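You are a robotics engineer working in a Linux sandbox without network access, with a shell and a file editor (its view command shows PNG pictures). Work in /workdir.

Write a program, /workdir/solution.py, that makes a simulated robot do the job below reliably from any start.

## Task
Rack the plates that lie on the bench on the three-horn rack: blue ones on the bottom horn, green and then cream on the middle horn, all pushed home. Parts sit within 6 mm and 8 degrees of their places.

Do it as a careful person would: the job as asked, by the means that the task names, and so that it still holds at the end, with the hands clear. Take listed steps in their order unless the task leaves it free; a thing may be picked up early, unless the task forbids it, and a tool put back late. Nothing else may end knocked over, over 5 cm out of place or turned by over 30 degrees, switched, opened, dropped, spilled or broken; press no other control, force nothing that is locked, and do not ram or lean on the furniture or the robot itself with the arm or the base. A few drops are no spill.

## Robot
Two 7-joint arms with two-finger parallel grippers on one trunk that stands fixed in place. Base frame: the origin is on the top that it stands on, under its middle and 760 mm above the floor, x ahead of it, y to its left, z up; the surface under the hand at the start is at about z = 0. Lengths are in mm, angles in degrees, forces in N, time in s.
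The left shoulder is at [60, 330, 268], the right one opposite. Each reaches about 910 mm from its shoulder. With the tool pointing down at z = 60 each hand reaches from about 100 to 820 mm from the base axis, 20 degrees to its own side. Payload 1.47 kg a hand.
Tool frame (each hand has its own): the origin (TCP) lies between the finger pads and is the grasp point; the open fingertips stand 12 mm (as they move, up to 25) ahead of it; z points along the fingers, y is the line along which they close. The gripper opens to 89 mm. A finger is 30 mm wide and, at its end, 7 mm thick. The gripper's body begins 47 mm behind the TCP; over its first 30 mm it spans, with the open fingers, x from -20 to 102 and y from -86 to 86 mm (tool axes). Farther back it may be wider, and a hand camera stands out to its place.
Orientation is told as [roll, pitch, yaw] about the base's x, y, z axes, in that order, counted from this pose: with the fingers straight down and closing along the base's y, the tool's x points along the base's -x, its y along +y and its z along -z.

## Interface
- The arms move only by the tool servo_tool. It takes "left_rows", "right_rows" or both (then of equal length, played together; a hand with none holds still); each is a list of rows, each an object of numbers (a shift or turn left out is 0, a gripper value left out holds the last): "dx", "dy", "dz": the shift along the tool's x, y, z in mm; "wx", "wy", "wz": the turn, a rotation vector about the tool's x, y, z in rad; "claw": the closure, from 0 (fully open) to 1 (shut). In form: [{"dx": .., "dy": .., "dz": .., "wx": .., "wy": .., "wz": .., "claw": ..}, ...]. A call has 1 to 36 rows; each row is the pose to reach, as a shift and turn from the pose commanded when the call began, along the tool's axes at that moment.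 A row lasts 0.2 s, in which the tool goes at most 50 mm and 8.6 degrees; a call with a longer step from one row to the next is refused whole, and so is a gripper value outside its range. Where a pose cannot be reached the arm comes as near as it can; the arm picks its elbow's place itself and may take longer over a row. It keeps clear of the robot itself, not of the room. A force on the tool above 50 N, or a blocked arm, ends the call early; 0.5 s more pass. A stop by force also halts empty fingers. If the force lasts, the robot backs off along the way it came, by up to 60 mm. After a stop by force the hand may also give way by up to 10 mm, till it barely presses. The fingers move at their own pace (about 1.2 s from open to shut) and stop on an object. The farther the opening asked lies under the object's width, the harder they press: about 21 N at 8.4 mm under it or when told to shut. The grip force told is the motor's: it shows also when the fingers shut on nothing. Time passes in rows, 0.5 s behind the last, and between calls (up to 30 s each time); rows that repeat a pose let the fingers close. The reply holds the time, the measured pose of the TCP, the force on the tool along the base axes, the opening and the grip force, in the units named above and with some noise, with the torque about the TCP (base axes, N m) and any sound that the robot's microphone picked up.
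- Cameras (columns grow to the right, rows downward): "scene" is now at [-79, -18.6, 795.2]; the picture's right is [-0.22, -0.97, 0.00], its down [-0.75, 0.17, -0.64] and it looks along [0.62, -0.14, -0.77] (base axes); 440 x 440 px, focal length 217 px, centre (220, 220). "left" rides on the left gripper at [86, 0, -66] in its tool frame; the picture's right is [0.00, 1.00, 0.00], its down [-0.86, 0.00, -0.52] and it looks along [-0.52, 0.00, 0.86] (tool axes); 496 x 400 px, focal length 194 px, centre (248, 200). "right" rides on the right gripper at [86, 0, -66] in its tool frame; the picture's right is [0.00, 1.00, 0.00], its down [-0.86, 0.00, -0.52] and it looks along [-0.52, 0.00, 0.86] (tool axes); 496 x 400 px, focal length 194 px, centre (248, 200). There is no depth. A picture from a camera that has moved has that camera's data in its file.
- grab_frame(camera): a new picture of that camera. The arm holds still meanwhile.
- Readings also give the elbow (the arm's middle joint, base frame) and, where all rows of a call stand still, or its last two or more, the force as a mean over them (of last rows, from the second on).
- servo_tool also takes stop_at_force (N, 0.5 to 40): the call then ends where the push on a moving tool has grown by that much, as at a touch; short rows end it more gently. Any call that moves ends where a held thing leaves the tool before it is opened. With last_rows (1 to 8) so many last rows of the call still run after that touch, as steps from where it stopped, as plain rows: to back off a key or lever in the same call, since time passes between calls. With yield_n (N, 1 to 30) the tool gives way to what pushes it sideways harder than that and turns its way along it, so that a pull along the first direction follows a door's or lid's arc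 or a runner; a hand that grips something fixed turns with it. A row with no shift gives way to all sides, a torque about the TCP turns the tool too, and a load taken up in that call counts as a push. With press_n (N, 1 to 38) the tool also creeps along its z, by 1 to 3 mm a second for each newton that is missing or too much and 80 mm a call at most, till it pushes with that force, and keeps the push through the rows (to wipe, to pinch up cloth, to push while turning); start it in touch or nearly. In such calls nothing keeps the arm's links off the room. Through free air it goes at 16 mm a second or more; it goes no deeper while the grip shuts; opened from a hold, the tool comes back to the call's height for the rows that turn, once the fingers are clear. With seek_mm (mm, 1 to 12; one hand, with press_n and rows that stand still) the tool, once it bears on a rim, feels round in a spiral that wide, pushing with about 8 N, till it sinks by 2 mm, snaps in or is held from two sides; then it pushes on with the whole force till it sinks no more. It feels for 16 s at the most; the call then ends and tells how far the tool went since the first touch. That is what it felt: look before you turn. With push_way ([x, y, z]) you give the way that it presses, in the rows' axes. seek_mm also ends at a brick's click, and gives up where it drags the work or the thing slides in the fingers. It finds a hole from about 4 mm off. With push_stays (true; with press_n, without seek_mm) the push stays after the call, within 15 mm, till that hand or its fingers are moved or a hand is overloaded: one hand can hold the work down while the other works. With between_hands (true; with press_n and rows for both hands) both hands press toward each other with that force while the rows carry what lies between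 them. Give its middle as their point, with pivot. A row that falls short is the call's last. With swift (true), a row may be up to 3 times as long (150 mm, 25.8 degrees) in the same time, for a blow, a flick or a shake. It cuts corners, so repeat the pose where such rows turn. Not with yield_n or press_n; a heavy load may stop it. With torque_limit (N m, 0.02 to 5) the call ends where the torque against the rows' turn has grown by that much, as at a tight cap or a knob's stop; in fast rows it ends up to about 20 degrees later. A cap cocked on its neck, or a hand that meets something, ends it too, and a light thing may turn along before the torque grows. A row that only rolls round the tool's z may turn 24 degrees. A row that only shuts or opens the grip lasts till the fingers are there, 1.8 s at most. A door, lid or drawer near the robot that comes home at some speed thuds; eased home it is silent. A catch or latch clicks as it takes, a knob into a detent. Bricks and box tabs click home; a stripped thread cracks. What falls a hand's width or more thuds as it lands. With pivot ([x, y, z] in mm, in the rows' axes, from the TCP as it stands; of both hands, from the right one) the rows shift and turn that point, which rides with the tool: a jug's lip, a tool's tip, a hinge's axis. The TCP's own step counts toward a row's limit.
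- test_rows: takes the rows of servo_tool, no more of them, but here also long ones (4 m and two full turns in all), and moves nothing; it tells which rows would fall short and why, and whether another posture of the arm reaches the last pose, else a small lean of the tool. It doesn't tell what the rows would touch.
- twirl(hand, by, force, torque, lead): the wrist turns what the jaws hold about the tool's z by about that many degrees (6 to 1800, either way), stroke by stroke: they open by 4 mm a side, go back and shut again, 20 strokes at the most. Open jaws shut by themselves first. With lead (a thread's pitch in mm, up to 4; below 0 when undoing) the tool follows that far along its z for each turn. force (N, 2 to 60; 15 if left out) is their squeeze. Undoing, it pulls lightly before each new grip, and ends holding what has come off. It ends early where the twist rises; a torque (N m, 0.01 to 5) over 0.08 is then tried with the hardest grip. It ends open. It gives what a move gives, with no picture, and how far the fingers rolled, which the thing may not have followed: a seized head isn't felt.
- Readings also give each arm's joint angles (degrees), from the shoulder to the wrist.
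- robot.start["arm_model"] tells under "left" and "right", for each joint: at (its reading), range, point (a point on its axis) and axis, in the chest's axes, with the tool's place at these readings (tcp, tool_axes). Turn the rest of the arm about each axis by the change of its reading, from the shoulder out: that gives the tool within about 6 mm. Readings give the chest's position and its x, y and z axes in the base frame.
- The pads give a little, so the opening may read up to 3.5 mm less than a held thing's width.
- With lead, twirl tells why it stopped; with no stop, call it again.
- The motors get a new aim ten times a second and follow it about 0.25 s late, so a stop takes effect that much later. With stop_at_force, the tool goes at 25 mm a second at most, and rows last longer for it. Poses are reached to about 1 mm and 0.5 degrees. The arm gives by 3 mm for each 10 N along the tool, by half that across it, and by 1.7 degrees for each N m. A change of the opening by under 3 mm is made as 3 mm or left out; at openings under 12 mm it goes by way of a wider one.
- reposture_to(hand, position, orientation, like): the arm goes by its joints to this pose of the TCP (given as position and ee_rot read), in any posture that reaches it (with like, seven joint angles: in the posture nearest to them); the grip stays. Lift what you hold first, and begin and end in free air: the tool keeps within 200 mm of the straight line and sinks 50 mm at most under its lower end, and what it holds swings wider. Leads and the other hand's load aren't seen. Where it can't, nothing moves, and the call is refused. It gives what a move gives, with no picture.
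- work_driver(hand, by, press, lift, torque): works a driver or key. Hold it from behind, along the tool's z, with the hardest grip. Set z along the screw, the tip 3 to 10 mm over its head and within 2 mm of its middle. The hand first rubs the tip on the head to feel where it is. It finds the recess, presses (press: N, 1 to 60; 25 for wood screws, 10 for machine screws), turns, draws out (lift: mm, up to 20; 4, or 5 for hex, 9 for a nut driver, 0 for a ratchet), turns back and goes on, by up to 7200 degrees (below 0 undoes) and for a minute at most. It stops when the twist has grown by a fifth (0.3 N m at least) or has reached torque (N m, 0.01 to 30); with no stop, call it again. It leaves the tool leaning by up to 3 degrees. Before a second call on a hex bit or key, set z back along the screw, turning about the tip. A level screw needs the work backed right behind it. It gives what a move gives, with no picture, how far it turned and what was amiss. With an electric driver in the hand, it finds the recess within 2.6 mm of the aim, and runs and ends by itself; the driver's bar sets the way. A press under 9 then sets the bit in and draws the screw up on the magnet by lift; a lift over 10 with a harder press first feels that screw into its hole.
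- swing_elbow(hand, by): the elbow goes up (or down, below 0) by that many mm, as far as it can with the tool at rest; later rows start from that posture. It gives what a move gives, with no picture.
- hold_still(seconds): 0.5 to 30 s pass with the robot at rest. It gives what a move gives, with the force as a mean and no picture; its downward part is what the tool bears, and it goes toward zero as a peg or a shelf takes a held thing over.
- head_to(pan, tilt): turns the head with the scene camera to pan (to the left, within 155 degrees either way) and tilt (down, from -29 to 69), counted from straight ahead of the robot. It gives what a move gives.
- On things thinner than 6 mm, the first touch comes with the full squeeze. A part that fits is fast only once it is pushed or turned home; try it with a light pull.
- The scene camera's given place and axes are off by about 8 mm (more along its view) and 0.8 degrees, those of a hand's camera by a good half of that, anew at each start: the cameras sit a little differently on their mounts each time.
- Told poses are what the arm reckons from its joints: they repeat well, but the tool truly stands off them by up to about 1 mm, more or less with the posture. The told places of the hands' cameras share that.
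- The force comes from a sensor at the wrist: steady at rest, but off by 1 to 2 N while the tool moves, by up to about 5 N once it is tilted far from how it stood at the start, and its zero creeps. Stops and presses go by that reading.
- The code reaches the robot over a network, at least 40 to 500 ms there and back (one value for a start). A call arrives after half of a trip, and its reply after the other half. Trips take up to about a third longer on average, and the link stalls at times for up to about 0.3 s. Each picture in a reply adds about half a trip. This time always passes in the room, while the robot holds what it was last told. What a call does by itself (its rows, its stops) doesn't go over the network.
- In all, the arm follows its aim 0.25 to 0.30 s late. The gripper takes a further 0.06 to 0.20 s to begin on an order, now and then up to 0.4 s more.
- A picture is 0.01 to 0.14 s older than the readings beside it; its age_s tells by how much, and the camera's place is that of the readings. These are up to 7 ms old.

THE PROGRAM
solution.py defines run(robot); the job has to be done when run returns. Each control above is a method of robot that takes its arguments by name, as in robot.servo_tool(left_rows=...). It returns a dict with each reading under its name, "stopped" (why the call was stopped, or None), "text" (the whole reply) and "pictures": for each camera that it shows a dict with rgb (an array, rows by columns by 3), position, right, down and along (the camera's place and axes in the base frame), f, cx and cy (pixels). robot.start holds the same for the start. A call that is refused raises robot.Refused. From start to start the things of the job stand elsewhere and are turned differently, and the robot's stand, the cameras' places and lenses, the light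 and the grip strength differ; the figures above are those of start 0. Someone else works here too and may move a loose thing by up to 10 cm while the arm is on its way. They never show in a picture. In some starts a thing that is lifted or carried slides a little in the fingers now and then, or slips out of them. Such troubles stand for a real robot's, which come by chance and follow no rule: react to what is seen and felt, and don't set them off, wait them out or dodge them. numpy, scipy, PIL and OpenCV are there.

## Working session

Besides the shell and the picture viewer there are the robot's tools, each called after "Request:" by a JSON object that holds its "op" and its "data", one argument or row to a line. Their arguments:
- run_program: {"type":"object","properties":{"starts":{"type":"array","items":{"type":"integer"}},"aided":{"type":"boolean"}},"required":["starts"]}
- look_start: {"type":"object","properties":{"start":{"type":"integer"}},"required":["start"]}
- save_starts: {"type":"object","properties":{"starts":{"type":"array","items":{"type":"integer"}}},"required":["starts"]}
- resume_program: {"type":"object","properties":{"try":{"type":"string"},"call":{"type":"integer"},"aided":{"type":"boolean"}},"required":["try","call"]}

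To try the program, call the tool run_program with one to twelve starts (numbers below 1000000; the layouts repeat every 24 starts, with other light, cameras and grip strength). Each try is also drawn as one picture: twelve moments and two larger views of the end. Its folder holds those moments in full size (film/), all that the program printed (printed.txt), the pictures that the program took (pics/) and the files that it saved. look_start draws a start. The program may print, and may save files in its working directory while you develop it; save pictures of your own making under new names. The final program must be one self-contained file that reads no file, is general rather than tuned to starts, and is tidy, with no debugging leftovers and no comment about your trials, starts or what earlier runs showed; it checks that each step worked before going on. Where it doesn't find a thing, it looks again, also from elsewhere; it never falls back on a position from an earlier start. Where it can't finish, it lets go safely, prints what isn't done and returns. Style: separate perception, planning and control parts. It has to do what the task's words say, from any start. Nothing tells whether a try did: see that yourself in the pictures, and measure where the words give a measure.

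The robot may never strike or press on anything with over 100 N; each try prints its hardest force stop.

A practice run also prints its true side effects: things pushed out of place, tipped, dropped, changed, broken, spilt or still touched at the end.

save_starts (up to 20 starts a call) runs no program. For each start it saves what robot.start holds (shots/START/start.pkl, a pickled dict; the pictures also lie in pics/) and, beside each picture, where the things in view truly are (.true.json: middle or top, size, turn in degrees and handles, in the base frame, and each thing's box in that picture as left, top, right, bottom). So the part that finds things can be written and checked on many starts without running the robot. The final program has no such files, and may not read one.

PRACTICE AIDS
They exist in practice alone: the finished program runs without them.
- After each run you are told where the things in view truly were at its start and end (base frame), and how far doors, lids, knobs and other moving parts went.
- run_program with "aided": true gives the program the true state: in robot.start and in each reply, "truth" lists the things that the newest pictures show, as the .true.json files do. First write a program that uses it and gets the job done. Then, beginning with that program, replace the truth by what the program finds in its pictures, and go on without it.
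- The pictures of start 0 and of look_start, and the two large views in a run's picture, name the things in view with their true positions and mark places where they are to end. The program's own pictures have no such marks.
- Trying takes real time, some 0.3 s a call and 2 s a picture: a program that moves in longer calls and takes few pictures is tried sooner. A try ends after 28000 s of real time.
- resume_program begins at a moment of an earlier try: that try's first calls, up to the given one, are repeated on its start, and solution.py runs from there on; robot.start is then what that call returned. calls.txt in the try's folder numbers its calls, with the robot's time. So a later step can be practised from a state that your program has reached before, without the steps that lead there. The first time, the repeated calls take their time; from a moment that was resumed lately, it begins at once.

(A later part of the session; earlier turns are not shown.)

```bash
cd /workdir && ls && ls src runs && cat src/a_base.py src/c_plan.py
```

```text
e1.py
e2.py
e3.py
e4.py
e5.py
geo.py
kin.py
lib0.py
mont.py
pics
runs
shots
solution.py
src
start0
runs:
002_start1
004_start0
005_start0
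006_start0
007_start0
008_start0
009_start0
010_start0
010_start1
010_start11
010_start7

src:
a_base.py
c_plan.py
d_body.py
dbg.py
expgeo.py
model0.py
"""Rack the weight plates: blue on the bottom horn, green and then cream on the middle horn.

A plate that lies flat is lifted with one finger in its hole and one on its rim. The left hand
stands it upright, the right hand takes it over by its faces, threads it on the horn and pushes
it home with a finger on either side of the horn. Lengths are in mm, forces in N.
"""
from dataclasses import dataclass

import cv2
import numpy as np
from scipy.ndimage import map_coordinates
from scipy.optimize import least_squares
from scipy.spatial.transform import Rotation

# ======================================================================================
# The parts and small geometry helpers
# ======================================================================================


@dataclass(frozen=True)
class Kind:
    """One size of plate."""
    name: str
    radius: float
    thickness: float
    weight: float
    horn: str
    pinch: float        # how far from its middle the faces are pinched


BLUE = Kind("blue", 95.0, 19.0, 19.6, "bottom", 74.0)
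GREEN = Kind("green", 80.0, 15.0, 9.8, "middle", 60.0)
CREAM = Kind("cream", 67.5, 12.5, 4.9, "middle", 54.0)
KINDS = (BLUE, GREEN, CREAM)        # in racking order

HOLE_RADIUS = 25.5
PAD_IN_HOLE = 20.9                  # from the hole's middle to a finger pad that lies against its wall
FULL_OPENING = 89.0

X, Y, Z = np.eye(3)
TOOL_DOWN = np.diag([-1.0, 1.0, -1.0])


def unit(v):
    v = np.asarray(v, float)
    return v / np.linalg.norm(v, axis=-1, keepdims=True)


def turn(axis, degrees):
    return Rotation.from_rotvec(unit(axis) * np.radians(degrees)).as_matrix()


def level(degrees):
    """The level unit vector with this bearing."""
    return turn(Z, degrees) @ X


def tool_axes(z, y):
    """Tool orientation with the fingers along z, closing along y."""
    z = unit(z)
    y = unit(y - z * (y @ z))
    return np.column_stack([np.cross(y, z), y, z])


def fingertip(opening):
    """How far the fingertips stand ahead of the TCP."""
    return float(np.interp(opening, [0, 20, 40, 62, 75, 89], [25.0, 25.0, 23.8, 20.6, 17.2, 12.0]))


@dataclass(frozen=True)
class Pose:
    p: np.ndarray
    R: np.ndarray

    def moved(self, shift):
        return Pose(self.p + shift, self.R)

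    def back(self, distance):
        return self.moved(-distance * self.R[:, 2])

    def point(self, local):
        return self.p + self.R @ np.asarray(local, float)

    def towards(self, other, share):
        twist = Rotation.from_matrix(self.R.T @ other.R).as_rotvec()
        return Pose(self.p + share * (other.p - self.p), self.R @ Rotation.from_rotvec(share * twist).as_matrix())

    def angle_to(self, other):
        return np.degrees(Rotation.from_matrix(self.R.T @ other.R).magnitude())


def sweep(way, step, angle):
    """The poses along a chain of poses, without its first, at most step and angle apart."""
    poses = []
    for a, b in zip(way, way[1:]):
        count = max(1, int(np.ceil(max(np.linalg.norm(b.p - a.p) / step, a.angle_to(b) / angle))))
        poses += [a.towards(b, (k + 1) / count) for k in range(count)]
    return poses


@dataclass
class Plate:
    """A plate that lies on the bench; xy is its middle."""
    kind: Kind
    xy: np.ndarray

    def at(self, z):
        return np.array([*self.xy, z])


@dataclass
class Horn:
    tip: np.ndarray
    axis: np.ndarray        # from the post to the tip
    seat: float             # how far behind the tip the next plate's back comes to rest

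    RADIUS = 24.0
    LENGTH = 160.0

    def at(self, depth):
        return self.tip - depth * self.axis

    @property
    def left(self):
        return unit(np.cross(Z, self.axis))

    @property
    def up(self):
        return np.cross(self.axis, self.left)


@dataclass
class Rack:
    """The rack's frame lies on the bench under the horn tips, with x along the horns."""
    frame: Pose
    horns: dict

    TIP_HEIGHT = {"bottom": 155.0, "middle": 394.0, "top": 610.0}
    SEAT = {"bottom": 132.0, "middle": 158.0, "top": 121.0}
    RISE = 3.0

    @classmethod
    def at(cls, x, y, yaw):
        frame = Pose(np.array([x, y, 0.0]), turn(Z, yaw))
        axis = frame.R @ turn(Y, -cls.RISE) @ X
        return cls(frame, {name: Horn(frame.point([0, 0, z]), axis, cls.SEAT[name])
                           for name, z in cls.TIP_HEIGHT.items()})


class Setback(Exception):
    """A step did not work out."""


# ======================================================================================
# Planning: arm postures and free ways
# ======================================================================================


class Arm:
    """Kinematics of one arm and a hull of balls round it. Works on many postures at once."""

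    def __init__(self, start, hand):
        model = start["arm_model"][hand]
        chest = Pose(np.array(start["chest position"]), np.array(start["chest axes"]).T)
        self.at = np.array(model["at"])
        self.low, self.high = np.array(model["range"]).T
        self.points = np.array([chest.point(p) for p in model["point"]])
        self.axes = unit(np.array(model["axis"]) @ chest.R.T)
        self.tool = Pose(chest.point(model["tcp"]), chest.R @ np.array(model["tool_axes"]).T)
        self.cross = np.array([np.cross(np.eye(3), axis) for axis in self.axes])
        self.shoulder = self.points[0]
        self.link_balls = self._link_balls()

    def _link_balls(self):
        """Rows of (link, x, y, z, radius); the joint housings stand out along their axes."""
        shoulder, elbow, wrist, flange = self.points[[1, 3, 5, 6]]
        upper = unit(self.points[2] - shoulder)
        fore = self.axes[4] * np.sign(self.axes[4] @ (wrist - elbow))
        bend = (elbow + wrist - 260 * fore) / 2
        a2, a4, a6, z = self.axes[1], self.axes[3], self.axes[5], self.tool.R[:, 2]
        balls = [(1, shoulder + 75 * a2, 56), (1, shoulder + 80 * upper + 70 * a2, 50),
                 (1, shoulder + 145 * upper + 30 * a2, 56), (1, shoulder + 200 * upper, 52),
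                 (2, (shoulder + 230 * upper + elbow) / 2, 55), (2, elbow, 55),
                 (3, elbow + 80 * a4, 54), (3, bend + 70 * a4, 50), (3, wrist - 230 * fore + 20 * a4, 54),
                 (3, wrist - 180 * fore, 47), (4, wrist - 125 * fore + 20 * a6, 48),
                 (4, wrist - 65 * fore + 68 * a6, 38), (4, wrist + 70 * a6, 42), (5, wrist, 46),
                 (5, flange - 97 * z, 48), (5, flange - 50 * z, 46), (5, flange, 45)]
        return np.array([[link, *centre, radius] for link, centre, radius in balls])

    @staticmethod
    def hand_balls(opening):
        """Rows of (x, y, z, radius) in the tool frame: body, camera, knuckles and fingers."""
        side = opening / 2
        balls = [(0, 0, -120, 44), (45, 0, -78, 28), (84, 0, -66, 26)]
        for s in (-1, 1):
            balls += [(0, 20 * s, -85, 38), (0, s * (side * 0.6 + 38), -58, 22), (0, s * (side + 10), -28, 18),
                      (0, s * (side + 3), fingertip(opening) - 13, 15)]
        return np.array(balls, float)

    def _links(self, q):
        """Each link's turn and shift from its place in the model."""
        angle = np.radians(np.atleast_2d(q) - self.at)[:, :, None, None]
        own = np.eye(3) + np.sin(angle) * self.cross + (1 - np.cos(angle)) * (self.cross @ self.cross)
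        own_shift = self.points - np.einsum("njab,jb->nja", own, self.points)
        R, t = own.copy(), own_shift.copy()
        for j in range(1, 7):
            t[:, j] = t[:, j - 1] + np.einsum("nab,nb->na", R[:, j - 1], own_shift[:, j])
            R[:, j] = R[:, j - 1] @ own[:, j]
        return R, t

    def pose(self, q):
        R, t = self._links(q)
        return Pose(R[0, 6] @ self.tool.p + t[0, 6], R[0, 6] @ self.tool.R)

    def balls(self, q, hand):
        """Middles, radii and links of the arm's balls and of the given balls in the tool frame."""
        R, t = self._links(q)
        link = np.r_[self.link_balls[:, 0], np.full(len(hand), 6)].astype(int)
        centres = np.vstack([self.link_balls[:, 1:4], self.tool.p + hand[:, :3] @ self.tool.R.T])
        radii = np.r_[self.link_balls[:, 4], hand[:, 3]]
        return np.einsum("nmab,mb->nma", R[:, link], centres) + t[:, link], radii, link

    def step(self, q, goal):
        """The least joint motion toward the goal; also the error before it and the Jacobian."""
        R, t = self._links(q)
        tcp = R[:, 6] @ self.tool.p + t[:, 6]
        axes = np.einsum("njab,jb->nja", R, self.axes)
        arms = tcp[:, None] - np.einsum("njab,jb->nja", R, self.points) - t
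        J = np.concatenate([np.cross(axes, arms) / 300, axes], axis=2).transpose(0, 2, 1)
        twist = Rotation.from_matrix(goal.R @ (R[:, 6] @ self.tool.R).transpose(0, 2, 1)).as_rotvec()
        error = np.c_[(goal.p - tcp) / 300, twist]
        Jt = J.transpose(0, 2, 1)
        change = (Jt @ np.linalg.solve(J @ Jt + 1e-3 * np.eye(6), error[:, :, None]))[:, :, 0]
        change /= np.maximum(1, np.abs(change).max(axis=1, keepdims=True) / 0.35)
        return np.clip(q + np.degrees(change), self.low, self.high), np.linalg.norm(error, axis=1), J

    def postures(self, goal, seeds):
        """The different postures for this pose that the seeds lead to."""
        q = seeds
        for _ in range(40):
            q, error, _ = self.step(q, goal)
        q = q[error < 1e-3]
        return q[np.unique(np.round(q / 7), axis=0, return_index=True)[1]]

    def follow(self, q, poses):
        """The postures through which the servo takes the arm, and how much ease each start leaves.

        Ease is the least room to a joint's limit or a singular posture, in about degrees."""
        trail, ease = [], np.full(len(q), np.inf)
        for pose in poses:
            for _ in range(3):
                q, error, J = self.step(q, pose)
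            room = np.minimum(q - self.low, self.high - q).min(axis=1)
            nimble = 150 * np.linalg.svd(J, compute_uv=False)[:, -1]
            ease = np.minimum(ease, np.where(error < 4e-3, np.minimum(room, nimble), -1))
            trail.append(q)
        return np.stack(trail, axis=1), ease


class Room:
    """What the arms must keep clear of, as boxes and cylinders."""

    def __init__(self):
        self.boxes, self.cylinders = [], []
        base = Pose(np.zeros(3), np.eye(3))
        self.add_box(base, (-90, -40, 0), (45, 40, 860))                # the head's mast
        self.add_box(base, (-900, 440, 0), (900, 1200, 170))            # things on the bench, left and right
        self.add_box(base, (-900, -1200, 0), (100, -490, 220))
        self.add_box(base, (-900, -1200, 0), (560, -800, 40))

    def add_box(self, frame, low, high):
        low, high = np.array(low, float), np.array(high, float)
        self.boxes.append((frame.point((low + high) / 2), frame.R, (high - low) / 2))

    def add_cylinder(self, a, b, radius):
        self.cylinders.append(((a + b) / 2, unit(b - a), np.linalg.norm(b - a) / 2, radius))

    def add_rack(self, rack, spare=0.0):
        """The post, the sign on its bracket and the horns with their plates."""
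        for low, high in (((-260, -42, 0), (-172, 42, 800)), ((-32, 173, 120), (-22, 267, 234)),
                          ((-200, 208, 155), (-25, 224, 190)), ((-205, 0, 155), (-185, 224, 190))):
            self.add_box(rack.frame, np.array(low) - spare, np.array(high) + spare)
        for name, radius in (("bottom", 116), ("middle", 81), ("top", 89)):
            horn = rack.horns[name]
            self.add_cylinder(horn.at(-spare), horn.at(Horn.LENGTH + 15), Horn.RADIUS + spare)
            self.add_cylinder(horn.at(horn.seat - spare), horn.at(Horn.LENGTH + 15), radius + spare)

    def distance(self, points):
        nearest = np.full(points.shape[:-1], np.inf)
        for centre, R, half in self.boxes:
            out = np.abs((points - centre) @ R) - half
            nearest = np.minimum(nearest, np.linalg.norm(np.maximum(out, 0), axis=-1) + np.minimum(out.max(-1), 0))
        for centre, axis, half, radius in self.cylinders:
            along = (points - centre) @ axis
            across = np.linalg.norm(points - centre - along[..., None] * axis, axis=-1) - radius
            along = np.abs(along) - half
            nearest = np.minimum(nearest, np.hypot(np.maximum(along, 0), np.maximum(across, 0))
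                                 + np.minimum(np.maximum(along, across), 0))
        return nearest


class Planner:
    """Plans for one arm while the other stands still."""

    PLATE_TOPS = 20.0
    MARGIN = 14.0
    EASE = 14.0

    def __init__(self, arm, room, other, other_q, opening, rng):
        self.arm, self.room, self.rng = arm, room, rng
        self.hand = Arm.hand_balls(opening)
        centres, radii, _ = other.balls(other_q, Arm.hand_balls(FULL_OPENING))
        columns = [a.shoulder - Z * drop for a in (arm, other) for drop in (0, 70, 140, 210)]
        self.fixed = np.vstack([centres[0], columns]), np.r_[radii, [60] * len(columns)]

    def clearance(self, q, with_hand=True):
        """Least distance to the room, the other arm and the arm itself, for each posture."""
        centres, radii, link = self.arm.balls(q, self.hand if with_hand else self.hand[:1])
        gaps = np.minimum(self.room.distance(centres), centres[..., 2] - self.PLATE_TOPS) - radii
        outer, inner, fore = link >= 3, link <= 2, link == 3

        def between(chosen, others, other_radii):
            apart = np.linalg.norm(centres[:, chosen, None] - others, axis=-1)
            return (apart - radii[chosen, None] - other_radii).min(axis=(1, 2))

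        return np.min([gaps.min(axis=1), between(outer, *self.fixed),
                       between(inner, self.fixed[0][:-8], self.fixed[1][:-8]),
                       between(link >= 5, centres[:, None, inner], radii[inner]),
                       between(link == 6, centres[:, None, fore], radii[fore]) + 10], axis=0)

    def rate(self, q, way):
        """Clearance of the links and ease when the servo follows the way from each of these postures."""
        trail, ease = self.arm.follow(q, [way[0]] + sweep(way, 35, 9))
        clear = self.clearance(trail.reshape(-1, 7), with_hand=False).reshape(len(q), -1).min(axis=1)
        return clear, ease, trail

    def postures_for(self, way, now, tries=90):
        """Postures at the way's first pose from which the servo can follow it: (cost, posture), best first."""
        seeds = np.vstack([now, now + self.rng.normal(0, 35, (tries // 2, 7)),
                           self.rng.uniform(self.arm.low, self.arm.high, (tries, 7))])
        q = self.arm.postures(way[0], np.clip(seeds, self.arm.low, self.arm.high))
        if len(q):
            q = q[self.clearance(q) > self.MARGIN]
        if not len(q):
            return []
        clear, ease, _ = self.rate(q, way)
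        cost = (np.linalg.norm(q - now, axis=1) / 8 + 1.5 * np.maximum(0, 50 - clear)
                + 2.0 * np.maximum(0, 30 - ease))
        return [(cost[i], q[i]) for i in np.argsort(cost) if clear[i] > self.MARGIN and ease[i] > self.EASE]

    def route(self, start, goal):
        """Postures from start to goal between which the joints can move straight, or None."""
        ends = np.array([start, goal])
        need = np.minimum(self.clearance(ends) - 2, 2 * self.MARGIN)

        def free(a, b):
            q = np.linspace(a, b, int(np.abs(b - a).max() / 2.0) + 2)
            from_ends = np.abs(q[:, None] - ends).max(axis=2)
            wanted = np.minimum((need + 0.6 * np.maximum(0, from_ends - 4)).min(axis=1), 2 * self.MARGIN)
            return bool((self.clearance(q) > wanted).all())

        if free(start, goal):
            return [start, goal]
        path = self._connect(start, goal, free)
        if path is None:
            return None
        for _ in range(3):
            path = [q for a, b in zip(path, path[1:]) for q in (a, (a + b) / 2)] + [goal]
            short, at = [start], 0
            while at < len(path) - 1:
                at = next((k for k in range(len(path) - 1, at + 1, -1) if free(path[at], path[k])), at + 1)
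                short.append(path[at])
            path = short
        return path

    def _connect(self, start, goal, free):
        """Grows a tree of postures from either end until the two meet."""
        trees = [([start], [None]), ([goal], [None])]
        low = np.maximum(np.minimum(start, goal) - 70, self.arm.low + 8)
        high = np.minimum(np.maximum(start, goal) + 70, self.arm.high - 8)

        def grow(tree, target):
            nodes, parents = tree
            near = int(np.argmin(np.linalg.norm(np.array(nodes) - target, axis=1)))
            reach = np.linalg.norm(target - nodes[near])
            new = nodes[near] + (target - nodes[near]) * min(1.0, 35 / max(reach, 1e-6))
            if not free(nodes[near], new):
                return False
            nodes.append(new)
            parents.append(near)
            return True

        def branch(tree):
            at, path = len(tree[0]) - 1, []
            while at is not None:
                path.append(tree[0][at])
                at = tree[1][at]
            return path

        for attempt in range(1500):
            mine, other = trees[attempt % 2], trees[1 - attempt % 2]
            if grow(mine, self.rng.uniform(low, high)):
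                while grow(other, mine[0][-1]):
                    if np.allclose(other[0][-1], mine[0][-1]):
                        return branch(trees[0])[::-1] + branch(trees[1])[1:]
        return None
```

```bash
cd /workdir && cat src/d_body.py src/dbg.py src/expgeo.py && cat e3.py && cat geo.py mont.py
```

```text
# ======================================================================================
# Control: the robot's motions
# ======================================================================================

OTHER = {"left": "right", "right": "left"}


class Body:
    """The robot's controls in terms of poses, with the latest readings."""

    ROWS = 36
    HOP = 50.0              # most degrees that a joint turns in one change of posture

    def __init__(self, robot):
        self.robot, self.reading = robot, robot.start
        self.arms = {hand: Arm(robot.start, hand) for hand in OTHER}
        self.room = Room()
        self.rng = np.random.default_rng(0)

    def pose(self, hand):
        R = Rotation.from_euler("xyz", self.reading[f"{hand}_ee_rot"], degrees=True).as_matrix() @ TOOL_DOWN
        return Pose(np.array(self.reading[f"{hand}_position"]), R)

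    def joints(self, hand):
        return np.array(self.reading[f"{hand}_joint angles"])

    def opening(self, hand):
        return self.reading[f"{hand}_finger_gap"]

    def force(self, hand):
        return np.array(self.reading[f"{hand}_contact_force"])

    def torque(self, hand):
        """About the TCP, in N mm."""
        return 1000 * np.array(self.reading[f"{hand}_torque"])

    def planner(self, hand):
        other = OTHER[hand]
        return Planner(self.arms[hand], self.room, self.arms[other], self.joints(other), self.opening(hand), self.rng)

    def rest(self, seconds=0.5):
        self.reading = self.robot.hold_still(seconds=seconds)

    def _play(self, hand, rows, **options):
        """Plays the rows; tells whether they ran to their end."""
        self.reading = self.robot.servo_tool(**{f"{hand}_rows": rows}, **options)
        return not self.reading["stopped"]

    def _rows(self, hand, poses):
        now = self.pose(hand)
        return [dict(zip(("dx", "dy", "dz", "wx", "wy", "wz"),
                         map(float, [*(pose.p - now.p) @ now.R, *Rotation.from_matrix(now.R.T @ pose.R).as_rotvec()])))
                for pose in poses]

    def grip(self, hand, opening):
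        """Opens or shuts the fingers to this width; 0 squeezes."""
        return self._play(hand, [{"claw": float(np.clip(1 - opening / FULL_OPENING, 0, 1))}] * 2)

    def glide(self, hand, way, speed=150.0, **options):
        """Takes the tool through these poses with a soft start and stop; tells whether it got there."""
        step = speed * 0.2
        ahead = sweep([self.pose(hand)] + list(way), step / 4, min(8.0, step / 5) / 4)
        while ahead:
            most = 4 * (self.ROWS - 6)
            count = int(np.ceil(len(ahead) / np.ceil(len(ahead) / most)))
            part, ahead = ahead[:count], ahead[count:]
            picks, at = [], 0
            while at < count:
                at += min(4, len(picks) + 1, max(1, int(np.sqrt(2 * (count - at)))), count - at)
                picks.append(part[at - 1])
            if not self._play(hand, self._rows(hand, picks), **options):
                return False
        return True

    def feel(self, hand, goal, force, speed=15.0):
        """Goes straight toward the pose until something is touched; tells whether that happened."""
        now = self.pose(hand)
        distance = np.linalg.norm(goal.p - now.p)
        poses = sweep([now, goal], max(speed * 0.2, distance / (self.ROWS - 1)), 5.0)
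        return not self._play(hand, self._rows(hand, poses), stop_at_force=float(force))

    def repose(self, hand, path):
        """Takes the arm through these postures by its joints."""
        arm = self.arms[hand]
        for a, b in zip(path, path[1:]):
            hops = int(np.ceil(np.abs(b - a).max() / self.HOP))
            for q in np.linspace(a, b, hops + 1)[1:]:
                self._hop(hand, arm, q)

    def _hop(self, hand, arm, q, splits=2):
        pose = arm.pose(q)
        angles = Rotation.from_matrix(pose.R @ TOOL_DOWN).as_euler("xyz", degrees=True)
        try:
            self.reading = self.robot.reposture_to(hand=hand, position=pose.p.tolist(),
                                                   orientation=angles.tolist(), like=q.tolist())
        except self.robot.Refused as refusal:
            if not splits:
                raise Setback(f"the {hand} arm's way was refused: {refusal}") from refusal
            self._hop(hand, arm, (self.joints(hand) + q) / 2, splits - 1)
            self._hop(hand, arm, q, splits - 1)
        if self.reading["stopped"] or np.abs(self.joints(hand) - q).max() > 12:
            raise Setback(f"the {hand} arm did not reach its posture")

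    def approach(self, hand, *ways):
        """Brings the empty hand to the start of the handiest of these ways, in a posture that can follow it."""
        planner, now = self.planner(hand), self.joints(hand)
        options = [(cost, k, q) for k, way in enumerate(ways) for cost, q in planner.postures_for(way, now)[:3]]
        for _, k, q in sorted(options, key=lambda option: option[0])[:5]:
            path = planner.route(now, q)
            if path is not None:
                self.repose(hand, path)
                return k
        raise Setback(f"no free way for the {hand} arm")


np.set_printoptions(precision=1,suppress=True,linewidth=220)
class Spy:
    """development only: logs each call"""
    def __init__(s,robot,quiet=False):
        s.r=robot; s.start=robot.start; s.Refused=robot.Refused; s.n=0; s.truth=robot.start.get('truth'); s.quiet=quiet
    def __getattr__(s,name):
        f=getattr(s.r,name)
        def call(**kw):
            try: r=f(**kw)
            except s.Refused as e:
                print('  REFUSED',name,e); raise
            s.n+=1
            if r.get('truth'): s.truth=r['truth']
            hs=[h for h in('left','right') if kw.get('hand')==h or h+'_rows' in kw] or (['left','right'] if name=='hold_still' else [])
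            opt={k:v for k,v in kw.items() if k in('stop_at_force','press_n','yield_n','camera')}
            if not hs: print(f'  #{s.n} {name} {opt}')
            for k in hs:
                print(f"  #{s.n} {name[:5]}{len(kw.get(k+'_rows',[])) or ''} {k[0]} t{r['time_s']} p{r[k+'_position']} e{np.round(r[k+'_ee_rot'],1).tolist()} F{r[k+'_contact_force']} T{r[k+'_torque']} g{r[k+'_finger_gap']}/{r[k+'_grip_force']} q{np.round(r[k+'_joint angles']).astype(int).tolist()} {opt or ''} {'STOP' if r['stopped'] else ''}".replace(', ',','))
            extra=[l for l in r['text'].split('\n') if 'joints allow' not in l and l!='taken' and 'changed by as much as was asked' not in l and not l.startswith(('left_','right_','chest','head','time_s','truth'))]
            if extra: print('     !',extra)
            return r
        return call
    def near(s,p):
        x=min(s.truth,key=lambda x:np.linalg.norm(np.array(x['centre'])-p)); print('   truth',x['name'][:8],x['centre'],'tilt',x['tilt'],'yaw',x['yaw']); return x
def ring_grip(kind,xy,bearing,z,flip=1):
    out=level(bearing)
    return Pose(np.array([*xy,z])+out*(kind.radius+PAD_IN_HOLE)/2,tool_axes(-Z,flip*out))
def pinch(kind,c,normal,phi=45,camtop=False,delta=5):
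    left=unit(np.cross(Z,normal)); up=np.cross(normal,left)
    z=-np.sin(np.radians(phi))*left-np.cos(np.radians(phi))*up
    return Pose(c+kind.pinch*(np.cos(np.radians(delta))*up+np.sin(np.radians(delta))*left),tool_axes(z,-normal if camtop else normal))
def push(h,depth,phi,theta=45):
    u=-np.sin(np.radians(phi))*h.left-np.cos(np.radians(phi))*h.up
    z=-h.axis*np.cos(np.radians(theta))+u*np.sin(np.radians(theta)); x=-h.axis*np.sin(np.radians(theta))-u*np.cos(np.radians(theta))
    R=np.column_stack([x,np.cross(z,x),z])
    return Pose(h.at(depth)-10*u-R@[15,0,21],R)
def ring_grip(kind,xy,bearing,z,flip=1):
    out=level(bearing)
    return Pose(np.array([*xy,z])+out*(kind.radius+PAD_IN_HOLE)/2,tool_axes(-Z,flip*out))
def pinch(kind,c,normal,phi=45,camtop=False,delta=5):
    left=unit(np.cross(Z,normal)); up=np.cross(normal,left)
    z=-np.sin(np.radians(phi))*left-np.cos(np.radians(phi))*up
    return Pose(c+kind.pinch*(np.cos(np.radians(delta))*up+np.sin(np.radians(delta))*left),tool_axes(z,-normal if camtop else normal))
def push(h,depth,phi,theta=45):
    u=-np.sin(np.radians(phi))*h.left-np.cos(np.radians(phi))*h.up
    z=-h.axis*np.cos(np.radians(theta))+u*np.sin(np.radians(theta)); x=-h.axis*np.sin(np.radians(theta))-u*np.cos(np.radians(theta))
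    R=np.column_stack([x,np.cross(z,x),z])
    return Pose(h.at(depth)-10*u-R@[15,0,21],R)
def run(robot):
    robot=Spy(robot); b=Body(robot)
    rack=Rack.at(376,-600,0); b.room.add_rack(rack)
    b.approach('right',[Pose(np.array([400,-350,350.]),TOOL_DOWN)]*2)
    for kind,xy in [(BLUE,(465,-37)),(CREAM,(657,-22))]:
        C=np.array([440,-80,220.]); n=Y
        w=kind.radius-PAD_IN_HOLE; zg=fingertip(w)+1.5; mid=(kind.radius+PAD_IN_HOLE)/2
        ways=[]
        for bear in (135,45):
          for flip in (1,-1):
            g=ring_grip(kind,xy,bear,zg,flip)
            off=Pose(C-Z*mid+n*(zg-kind.thickness/2),tool_axes(-n,-flip*Z))
            ways.append([g.moved(Z*130),g,g.moved(Z*90),off,off.back(90)])
        b.grip('left',min(89,w+16))
        way=ways[b.approach('left',*ways)]
        b.glide('left',[way[1].moved(Z*25)]); b.feel('left',way[1],5); b.grip('left',0)
        b.glide('left',[way[2]],80); b.glide('left',[way[3]],100)
        robot.grab_frame(camera='left'); robot.near(C)
        h=rack.horns[kind.horn]
        take=pinch(kind,C,n)
        rw=[take.back(110),take,pinch(kind,np.array([500,-400,max(h.tip[2],230)]),h.axis),pinch(kind,h.at(-70),h.axis),pinch(kind,h.at(40),h.axis),pinch(kind,h.at(40),h.axis).back(70)]
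        b.grip('right',50)
        b.approach('right',rw)
        robot.grab_frame(camera='right');robot.grab_frame(camera='left')
        b.glide('right',[take],80)
        robot.grab_frame(camera='right');robot.grab_frame(camera='scene')
        b.grip('right',0); b.rest(); b.grip('left',min(89,w+14)); b.rest()
        b.glide('left',[way[4]],60); b.rest(2)
        robot.grab_frame(camera='left'); robot.near(C)
        robot.grab_frame(camera='right')
        b.glide('left',[way[4].moved([-100,150,100])])
        b.glide('right',rw[2:4],120); b.rest()
        robot.grab_frame(camera='right'); robot.near(h.tip)
        b.glide('right',[pinch(kind,h.at(-20),h.axis)],60)
        hit=b.feel('right',pinch(kind,h.at(30),h.axis),6,10); b.rest()
        robot.grab_frame(camera='right'); robot.near(h.tip)
        if hit: return
        b.grip('right',kind.thickness+16); b.glide('right',[b.pose('right').back(70)],60)
        robot.grab_frame(camera='right'); robot.near(h.tip)
        b.grip('right',62)
        pw=[[push(h,-25,phi),push(h,h.seat-kind.thickness,phi)] for phi in (25,45,60)]
        k=b.approach('right',*pw)
        robot.grab_frame(camera='right')
        for f in (12,25):
            b.feel('right',pw[k][1].moved(-8*h.axis),f,25); b.rest()
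            print('depth',(pw[k][1].p-b.pose('right').p)@h.axis)
            robot.grab_frame(camera='right'); robot.near(h.at(100))
        b.glide('right',[pw[k][0]])
        h.seat-=kind.thickness
        b.approach('right',[Pose(np.array([400,-350,350.]),TOOL_DOWN)]*2)
import json,numpy as np,cv2
def cam(f):
    c=json.load(open(f.replace('.png','.json'))); c={k:np.array(v) for k,v in c.items()}; c['rgb']=cv2.imread(f)[:,:,::-1]; return c
def ray(c,u,v):
    d=c['along']+c['right']*(u-c['cx'])/c['f']+c['down']*(v-c['cy'])/c['f']; return d/np.linalg.norm(d)
def proj(c,P):
    d=np.asarray(P,float)-c['position']; z=d@c['along']; return np.stack([c['cx']+c['f']*(d@c['right'])/z,c['cy']+c['f']*(d@c['down'])/z],-1)
def tri(obs):
    A=np.zeros((3,3));b=np.zeros(3)
    for c,u,v in obs:
        d=ray(c,u,v); M=np.eye(3)-np.outer(d,d); A+=M; b+=M@c['position']
    p=np.linalg.solve(A,b); return p.round(1),[ (proj(c,p)-[u,v]).round(1) for c,u,v in obs]
def onplane(c,u,v,ax,val):
    d=ray(c,u,v); return (c['position']+d*(val-c['position'][ax])/d[ax]).round(1)
import cv2, numpy as np, sys
# usage: mont.py out scale cols files...
out,sc,cols=sys.argv[1],float(sys.argv[2]),int(sys.argv[3])
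ims=[]
for f in sys.argv[4:]:
    a=cv2.imread(f); a=(255*(a/255.)**0.75).astype(np.uint8)
    a=cv2.resize(a,None,fx=sc,fy=sc,interpolation=cv2.INTER_CUBIC)
    cv2.putText(a,'/'.join(f.split('/')[-3::2]),(4,14),0,0.45,(0,255,255),1)
    ims.append(a)
h=max(i.shape[0] for i in ims); w=max(i.shape[1] for i in ims)
rows=(len(ims)+cols-1)//cols
M=np.zeros((rows*h,cols*w,3),np.uint8)
for k,i in enumerate(ims): M[k//cols*h:k//cols*h+i.shape[0],k%cols*w:k%cols*w+i.shape[1]]=i
cv2.imwrite(out,M)
```

```bash
cd /workdir && for s in 0 1 7 11; do echo == $s; grep -n -E "repos|REFUSED|Setback|Error|!" runs/010_start$s/printed.txt | cut -c1-260 | tail -14; done; cat e5.py
```

```text
== 0
27:  #22 repos r t41.2 p[400.6,-292.9,351.6] e[-2.0,16.8,115.1] F[0.6,-0.1,0.4] T[0.04,0.08,-0.02] g50.0/0.1 q[-17,-36,24,128,-1,77,69]  
28:  #23 repos r t43.0 p[402.9,-252.9,356.9] e[16.2,18.8,177.6] F[1.0,-0.4,1.2] T[0.11,0.19,-0.01] g50.0/0.1 q[0,-36,20,132,-10,71,25]  
29:  #24 repos r t44.8 p[399.7,-203.0,363.2] e[32.0,2.2,-124.0] F[1.2,-0.3,1.7] T[0.09,0.26,-0.02] g50.0/0.1 q[16,-38,16,135,-20,66,-20]  
30:  #25 repos r t46.6 p[386.3,-144.7,368.3] e[30.6,-25.3,-70.0] F[1.2,-0.8,1.9] T[0.12,0.31,0.04] g50.0/0.1 q[30,-39,13,139,-28,60,-65]  
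31:  #26 repos r t48.4 p[355.3,-80.1,371.3] e[-0.2,-44.8,0.0] F[1.6,-0.8,2.0] T[0.08,0.38,0.08] g50.0/0.0 q[46,-40,9,142,-37,55,-110]  
77:  #59 repos r t113.0 p[198.5,-136.8,207.9] e[-14.5,-3.2,-75.4] F[-0.2,0.1,-0.3] T[-0.01,-0.03,0.01] g59.5/0.1 q[64,-35,-14,149,-1,78,-50]  
78:  #60 repos r t114.8 p[297.3,-159.1,207.8] e[-32.2,-35.5,-156.4] F[-2.9,-1.5,3.9] T[-0.02,0.02,-0.04] g61.9/0.1 q[63,-6,-48,130,23,92,-4]  
79:  #61 repos r t116.6 p[458.9,-267.4,259.6] e[5.0,-41.9,105.7] F[-1.1,0.2,-2.0] T[0.18,-0.06,-0.12] g59.5/0.0 q[67,20,-88,112,47,102,42]  
80:  #62 repos r t118.3 p[420.8,-392.9,301.2] e[21.0,-13.1,41.4] F[-0.4,0.3,-0.4] T[-0.01,-0.05,-0.04] g59.5/0.1 q[59,56,-118,112,54,122,73]  
81:  #63 repos r t120.1 p[400.3,-350.2,349.7] e[0.0,0.0,-0.2] F[0.1,-0.2,-0.5] T[0.03,0.0,0.01] g59.5/0.1 q[72,76,-136,116,52,122,119]  
91:    self.repose(hand, path)
93:  File "solution.py", line 496, in repose
97:    raise Setback(f"the {hand} arm did not reach its posture")
98:<run_path>.Setback: the right arm did not reach its posture
== 1
27:  #22 repos r t40.8 p[400.8,-291.7,351.2] e[-2.3,17.0,115.0] F[-0.8,-0.3,-0.3] T[-0.02,-0.13,0.02] g49.9/0.1 q[-16,-36,24,129,-1,76,70]  
28:  #23 repos r t42.5 p[403.0,-252.0,356.9] e[16.2,19.0,177.7] F[-0.4,-0.7,-0.6] T[0.01,-0.08,0.04] g49.9/0.1 q[0,-36,20,132,-10,71,25]  
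29:  #24 repos r t44.2 p[399.6,-202.5,362.6] e[32.0,2.4,-123.9] F[-0.8,-1.0,-0.6] T[0.03,-0.16,0.1] g49.9/0.0 q[16,-38,16,135,-20,66,-20]  
30:  #25 repos r t45.9 p[386.2,-144.3,368.0] e[30.7,-25.1,-69.8] F[-0.8,-1.3,-0.4] T[0.06,-0.14,0.13] g49.9/0.0 q[31,-39,12,139,-28,60,-65]  
31:  #26 repos r t47.5 p[355.8,-80.1,371.4] e[-0.2,-45.1,0.3] F[-0.8,-1.5,-0.6] T[0.1,-0.16,0.16] g49.9/0.1 q[47,-40,8,142,-38,55,-110]  
77:  #59 repos r t112.4 p[196.5,-137.9,206.7] e[-14.4,-3.4,-75.3] F[0.0,0.5,0.0] T[-0.08,-0.02,0.01] g59.5/0.0 q[65,-36,-14,150,-1,78,-49]  
78:  #60 repos r t114.2 p[294.8,-158.4,206.0] e[-32.8,-35.3,-155.9] F[0.5,1.2,0.2] T[-0.07,0.03,0.15] g59.5/0.1 q[63,-7,-48,131,24,91,-4]  
79:  #61 repos r t115.9 p[457.4,-266.1,259.7] e[4.7,-42.1,106.0] F[-0.4,0.9,-0.1] T[-0.02,-0.03,0.01] g59.5/0.0 q[68,19,-88,113,47,102,42]  
80:  #62 repos r t117.4 p[420.1,-392.2,300.9] e[21.0,-13.0,41.4] F[0.1,0.4,-0.1] T[-0.02,0.02,0.01] g59.5/0.0 q[60,56,-118,113,54,122,73]  
81:  #63 repos r t119.1 p[399.8,-350.2,350.4] e[-0.1,0.0,0.2] F[0.0,0.0,-0.2] T[-0.01,0.0,-0.01] g59.5/0.0 q[72,76,-136,116,52,122,119]  
91:    self.repose(hand, path)
93:  File "solution.py", line 496, in repose
97:    raise Setback(f"the {hand} arm did not reach its posture")
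98:<run_path>.Setback: the right arm did not reach its posture
== 7
3:  #3 repos r t5.0 p[377.5,-236.0,286.8] e[-50.4,-39.3,-169.4] F[0.0,-0.4,0.4] T[-0.01,-0.03,-0.03] g88.8/0.0 q[65,21,-86,114,46,123,-19]  
4:  #4 repos r t6.5 p[449.2,-249.7,312.0] e[-14.5,-44.0,125.4] F[0.5,-0.3,0.3] T[0.0,0.04,0.04] g88.8/0.0 q[69,46,-109,111,66,129,19]  
5:  #5 repos r t8.1 p[424.0,-346.9,343.5] e[13.1,-19.6,53.4] F[0.2,-0.2,0.5] T[0.0,0.03,0.0] g88.8/0.1 q[54,73,-132,111,66,141,59]  
6:  REFUSED reposture_to it found no way there; nothing moved
7:  #6 repos r t9.5 p[408.5,-357.2,354.2] e[9.3,-6.9,26.2] F[0.1,0.1,-0.1] T[-0.01,0.02,0.01] g88.8/0.0 q[54,80,-140,112,62,139,83]  
8:  REFUSED reposture_to it found no way there; nothing moved
9:  REFUSED reposture_to it found no way there; nothing moved
12:    self.reading = self.robot.reposture_to(hand=hand, position=pose.p.tolist(),
30:    self.reading = self.robot.reposture_to(hand=hand, position=pose.p.tolist(),
48:    self.reading = self.robot.reposture_to(hand=hand, position=pose.p.tolist(),
73:    self.repose(hand, path)
75:  File "solution.py", line 496, in repose
85:    raise Setback(f"the {hand} arm's way was refused: {refusal}") from refusal
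86:<run_path>.Setback: the right arm's way was refused: it found no way there; nothing moved
== 11
1:  #1 repos r t1.4 p[400.2,-349.8,349.8] e[0.0,0.2,-0.1] F[-0.1,0.0,-0.1] T[-0.02,-0.02,0.0] g88.8/0.1 q[-51,-34,34,121,18,88,158]  
3:  #3 repos l t4.8 p[399.2,-31.9,346.4] e[0.9,6.2,44.1] F[-0.3,0.1,0.6] T[-0.01,-0.06,0.0] g88.8/0.1 q[32,4,12,92,5,84,-92]  
13:    self.repose(hand, path)
15:  File "solution.py", line 496, in repose
19:    raise Setback(f"the {hand} arm did not reach its posture")
20:<run_path>.Setback: the left arm did not reach its posture
def run(robot):
    raw=robot
    robot=Spy(robot); b=Body(robot)
    T=[t for t in robot.truth]
    def find(name,xy): return min((t for t in T if t['name'].startswith(name)),key=lambda t:np.linalg.norm(np.array(t['centre'][:2])-xy))['centre'][:2]
    rx=np.mean([t['centre'][0] for t in T if t['name'].startswith('two')]); rx=376+50*round((rx-468)/50)
    rack=Rack.at(rx,-600,0); b.room.add_rack(rack)
    b.approach('right',[Pose(np.array([400,-350,350.]),TOOL_DOWN)]*2)
    for kind,xy in [(BLUE,find('two',(465,-37))),(GREEN,find('one-kilo',(470,190)))]:
        C=np.array([440,-80,220.]); n=Y
        w=kind.radius-PAD_IN_HOLE; zg=fingertip(w)+1.5; mid=(kind.radius+PAD_IN_HOLE)/2
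        ways=[]
        for bear in (135,45,180):
          for flip in (1,-1):
            g=ring_grip(kind,xy,bear,zg,flip)
            off=Pose(C-Z*mid+n*(zg-kind.thickness/2),tool_axes(-n,-flip*Z))
            ways.append([g.moved(Z*130),g,g.moved(Z*90),off,off.back(90)])
        b.grip('left',min(89,w+16))
        way=ways[b.approach('left',*ways)]
        def look(h,tag):
            robot.grab_frame(camera=h); P=b.pose(h); t=min(robot.truth,key=lambda x:np.linalg.norm(np.array(x['centre'])-P.p)); d=(np.array(t['centre'])-P.p)
            print('@@',kind.name,h,tag,'in hand',d@P.R,round(np.linalg.norm(d),1),'tilt',t['tilt'],'F',b.force(h),b.reading[h+'_grip_force'],b.opening(h))
        b.glide('left',[way[1].moved(Z*25)]); b.feel('left',way[1],5); b.grip('left',0); look('left','grip')
        b.glide('left',[way[2]],80); look('left','lift')
        for k in range(2):
            b.glide('left',[way[2].moved(Y*150)],150); b.glide('left',[way[2]],150); look('left','flat carry')
        b.glide('left',[way[3]],100); look('left','up')
        take=pinch(kind,C,n)
        b.grip('right',50)
        b.approach('right',[take.back(110),take,take.moved([0,-150,100])])
        b.glide('right',[take],80); b.grip('right',0); b.grip('left',89 if kind is BLUE else w+22); b.glide('left',[way[4]],60); look('right','taken')
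        for sp in (60,60,120,120,200,200):
            b.glide('right',[take.moved([0,-150,100])],sp); look('right',f'up {sp}')
            b.glide('right',[take.moved([0,0,25])],sp); look('right',f'down {sp}')
        b.glide('right',[take.moved([-150,-50 if kind is BLUE else 50,-110])],100); b.grip('right',60); b.glide('right',[b.pose('right').back(100)])
        b.approach('right',[Pose(np.array([400,-350,350.]),TOOL_DOWN)]*2)
```

```bash
cd /workdir && ls runs/006_start0/pics/*.png runs/008_start0/pics/*.png | xargs -n1 basename | tr '\n' ' '; python3 -c "
import pickle;s=pickle.load(open('shots/0/start.pkl','rb'));print(s['arm_model']['right']['range'])
for i in range(24):
    s=pickle.load(open(f'shots/{i}/start.pkl','rb'));print(i,[round(x) for x in s['left_joint angles']],[round(x) for x in s['right_joint angles']],[round(x) for x in s['left_position']],[round(x) for x in s['right_position']],s['head pan, tilt'])
"; python3 mont.py /tmp/m.png 1.0 3 $(ls runs/006_start0/pics/*right.png | head -9)
```

```text
000_left.png 000_right.png 000_scene.png 005_right.png 007_right.png 009_right.png 012_right.png 014_right.png 016_right.png 019_right.png 021_right.png 000_left.png 000_right.png 000_scene.png 014_left.png 024_right.png 025_left.png 028_right.png 029_scene.png 038_left.png 039_right.png 044_right.png 049_right.png [[-175.0, 175.0], [-116.0, 118.0], [-175.0, 175.0], [-3.0, 181.0], [-175.0, 175.0], [-95.0, 178.0], [-175.0, 175.0]]
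0 [52, -6, 2, 97, 0, 89, -126] [-55, -42, 24, 112, 17, 107, 149] [320, -28, 390] [325, -367, 441] [-12.9, 50.6]
1 [51, -4, 3, 86, 0, 98, -126] [-86, -16, 51, 92, 12, 98, 146] [319, -23, 442] [441, -494, 436] [-13.9, 51.6]
2 [52, -6, 2, 97, 0, 89, -126] [60, -50, -21, 119, -16, 108, -139] [320, -26, 390] [280, -273, 427] [-14.4, 51.3]
3 [39, 0, 6, 90, 0, 90, -135] [60, -50, -21, 120, -17, 108, -139] [391, -4, 390] [280, -274, 422] [-11.4, 49.2]
4 [39, 0, 6, 86, 0, 94, -136] [61, -46, -21, 113, -16, 110, -139] [391, 4, 417] [290, -264, 446] [-12.2, 53.0]
5 [48, -5, 6, 95, 1, 89, -126] [-63, -23, 28, 91, 11, 109, 147] [318, -37, 390] [372, -448, 494] [-13.7, 53.1]
6 [50, -5, 4, 96, 0, 89, -126] [60, -44, -20, 107, -15, 114, -141] [319, -32, 390] [282, -272, 474] [-12.0, 50.9]
7 [37, -1, 16, 76, 0, 106, -127] [60, -50, -21, 120, -17, 108, -139] [320, -14, 482] [282, -272, 422] [-12.6, 50.6]
8 [38, -1, 7, 92, 0, 90, -136] [-68, -26, 39, 96, 16, 104, 152] [392, 3, 390] [410, -397, 461] [-12.0, 54.0]
9 [38, -2, 4, 86, 0, 96, -138] [-63, -28, 28, 105, 13, 100, 145] [391, 25, 427] [376, -448, 432] [-13.4, 44.0]
10 [37, -2, 15, 79, 1, 103, -127] [66, -44, -23, 112, -17, 109, -137] [320, -16, 469] [299, -252, 445] [-12.9, 50.4]
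11 [36, -6, 14, 89, 2, 97, -129] [-54, -31, 22, 94, 12, 114, 151] [320, -8, 438] [335, -391, 506] [-13.5, 49.9]
12 [44, 1, 10, 69, 0, 110, -127] [-76, -18, 40, 98, 12, 96, 144] [320, -13, 501] [421, -500, 421] [-14.5, 52.1]
13 [37, -1, 16, 74, 0, 107, -128] [-60, -30, 27, 110, 14, 97, 146] [320, -10, 488] [373, -438, 413] [-15.2, 52.3]
14 [48, -6, 5, 97, 1, 89, -126] [-82, -18, 45, 81, 13, 111, 146] [319, -27, 390] [406, -462, 504] [-14.6, 52.4]
15 [48, -4, 3, 78, 0, 106, -129] [-62, -19, 26, 96, 8, 101, 145] [320, 5, 486] [388, -495, 456] [-12.7, 52.8]
16 [50, -6, 2, 87, 0, 99, -128] [-72, -14, 35, 91, 8, 101, 144] [320, -6, 446] [409, -517, 455] [-12.8, 52.6]
17 [45, -5, 5, 76, 0, 109, -130] [44, -41, -14, 114, -9, 107, -149] [320, 21, 502] [292, -261, 446] [-11.0, 50.9]
18 [50, -5, 4, 96, 0, 89, -126] [61, -47, -20, 110, -16, 114, -139] [318, -32, 390] [276, -278, 464] [-15.0, 52.0]
19 [52, -6, 2, 97, 0, 89, -126] [-55, -35, 23, 102, 14, 110, 149] [319, -27, 390] [332, -386, 477] [-13.5, 51.1]
20 [52, -3, 1, 82, 0, 101, -127] [56, -44, -80, 75, -46, 107, 142] [320, -18, 458] [263, -805, 390] [-13.6, 50.5]
21 [44, -5, 7, 80, 1, 105, -129] [-71, -22, 33, 84, 13, 114, 145] [320, 7, 479] [367, -446, 518] [-13.0, 52.7]
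22 [33, 0, 11, 84, 0, 96, -136] [64, -39, -21, 99, -15, 117, -140] [392, 6, 426] [290, -263, 503] [-14.6, 51.8]
23 [57, -6, -3, 97, 0, 89, -126] [60, -50, -21, 120, -17, 107, -139] [320, -25, 390] [283, -271, 420] [-15.0, 51.6]
```

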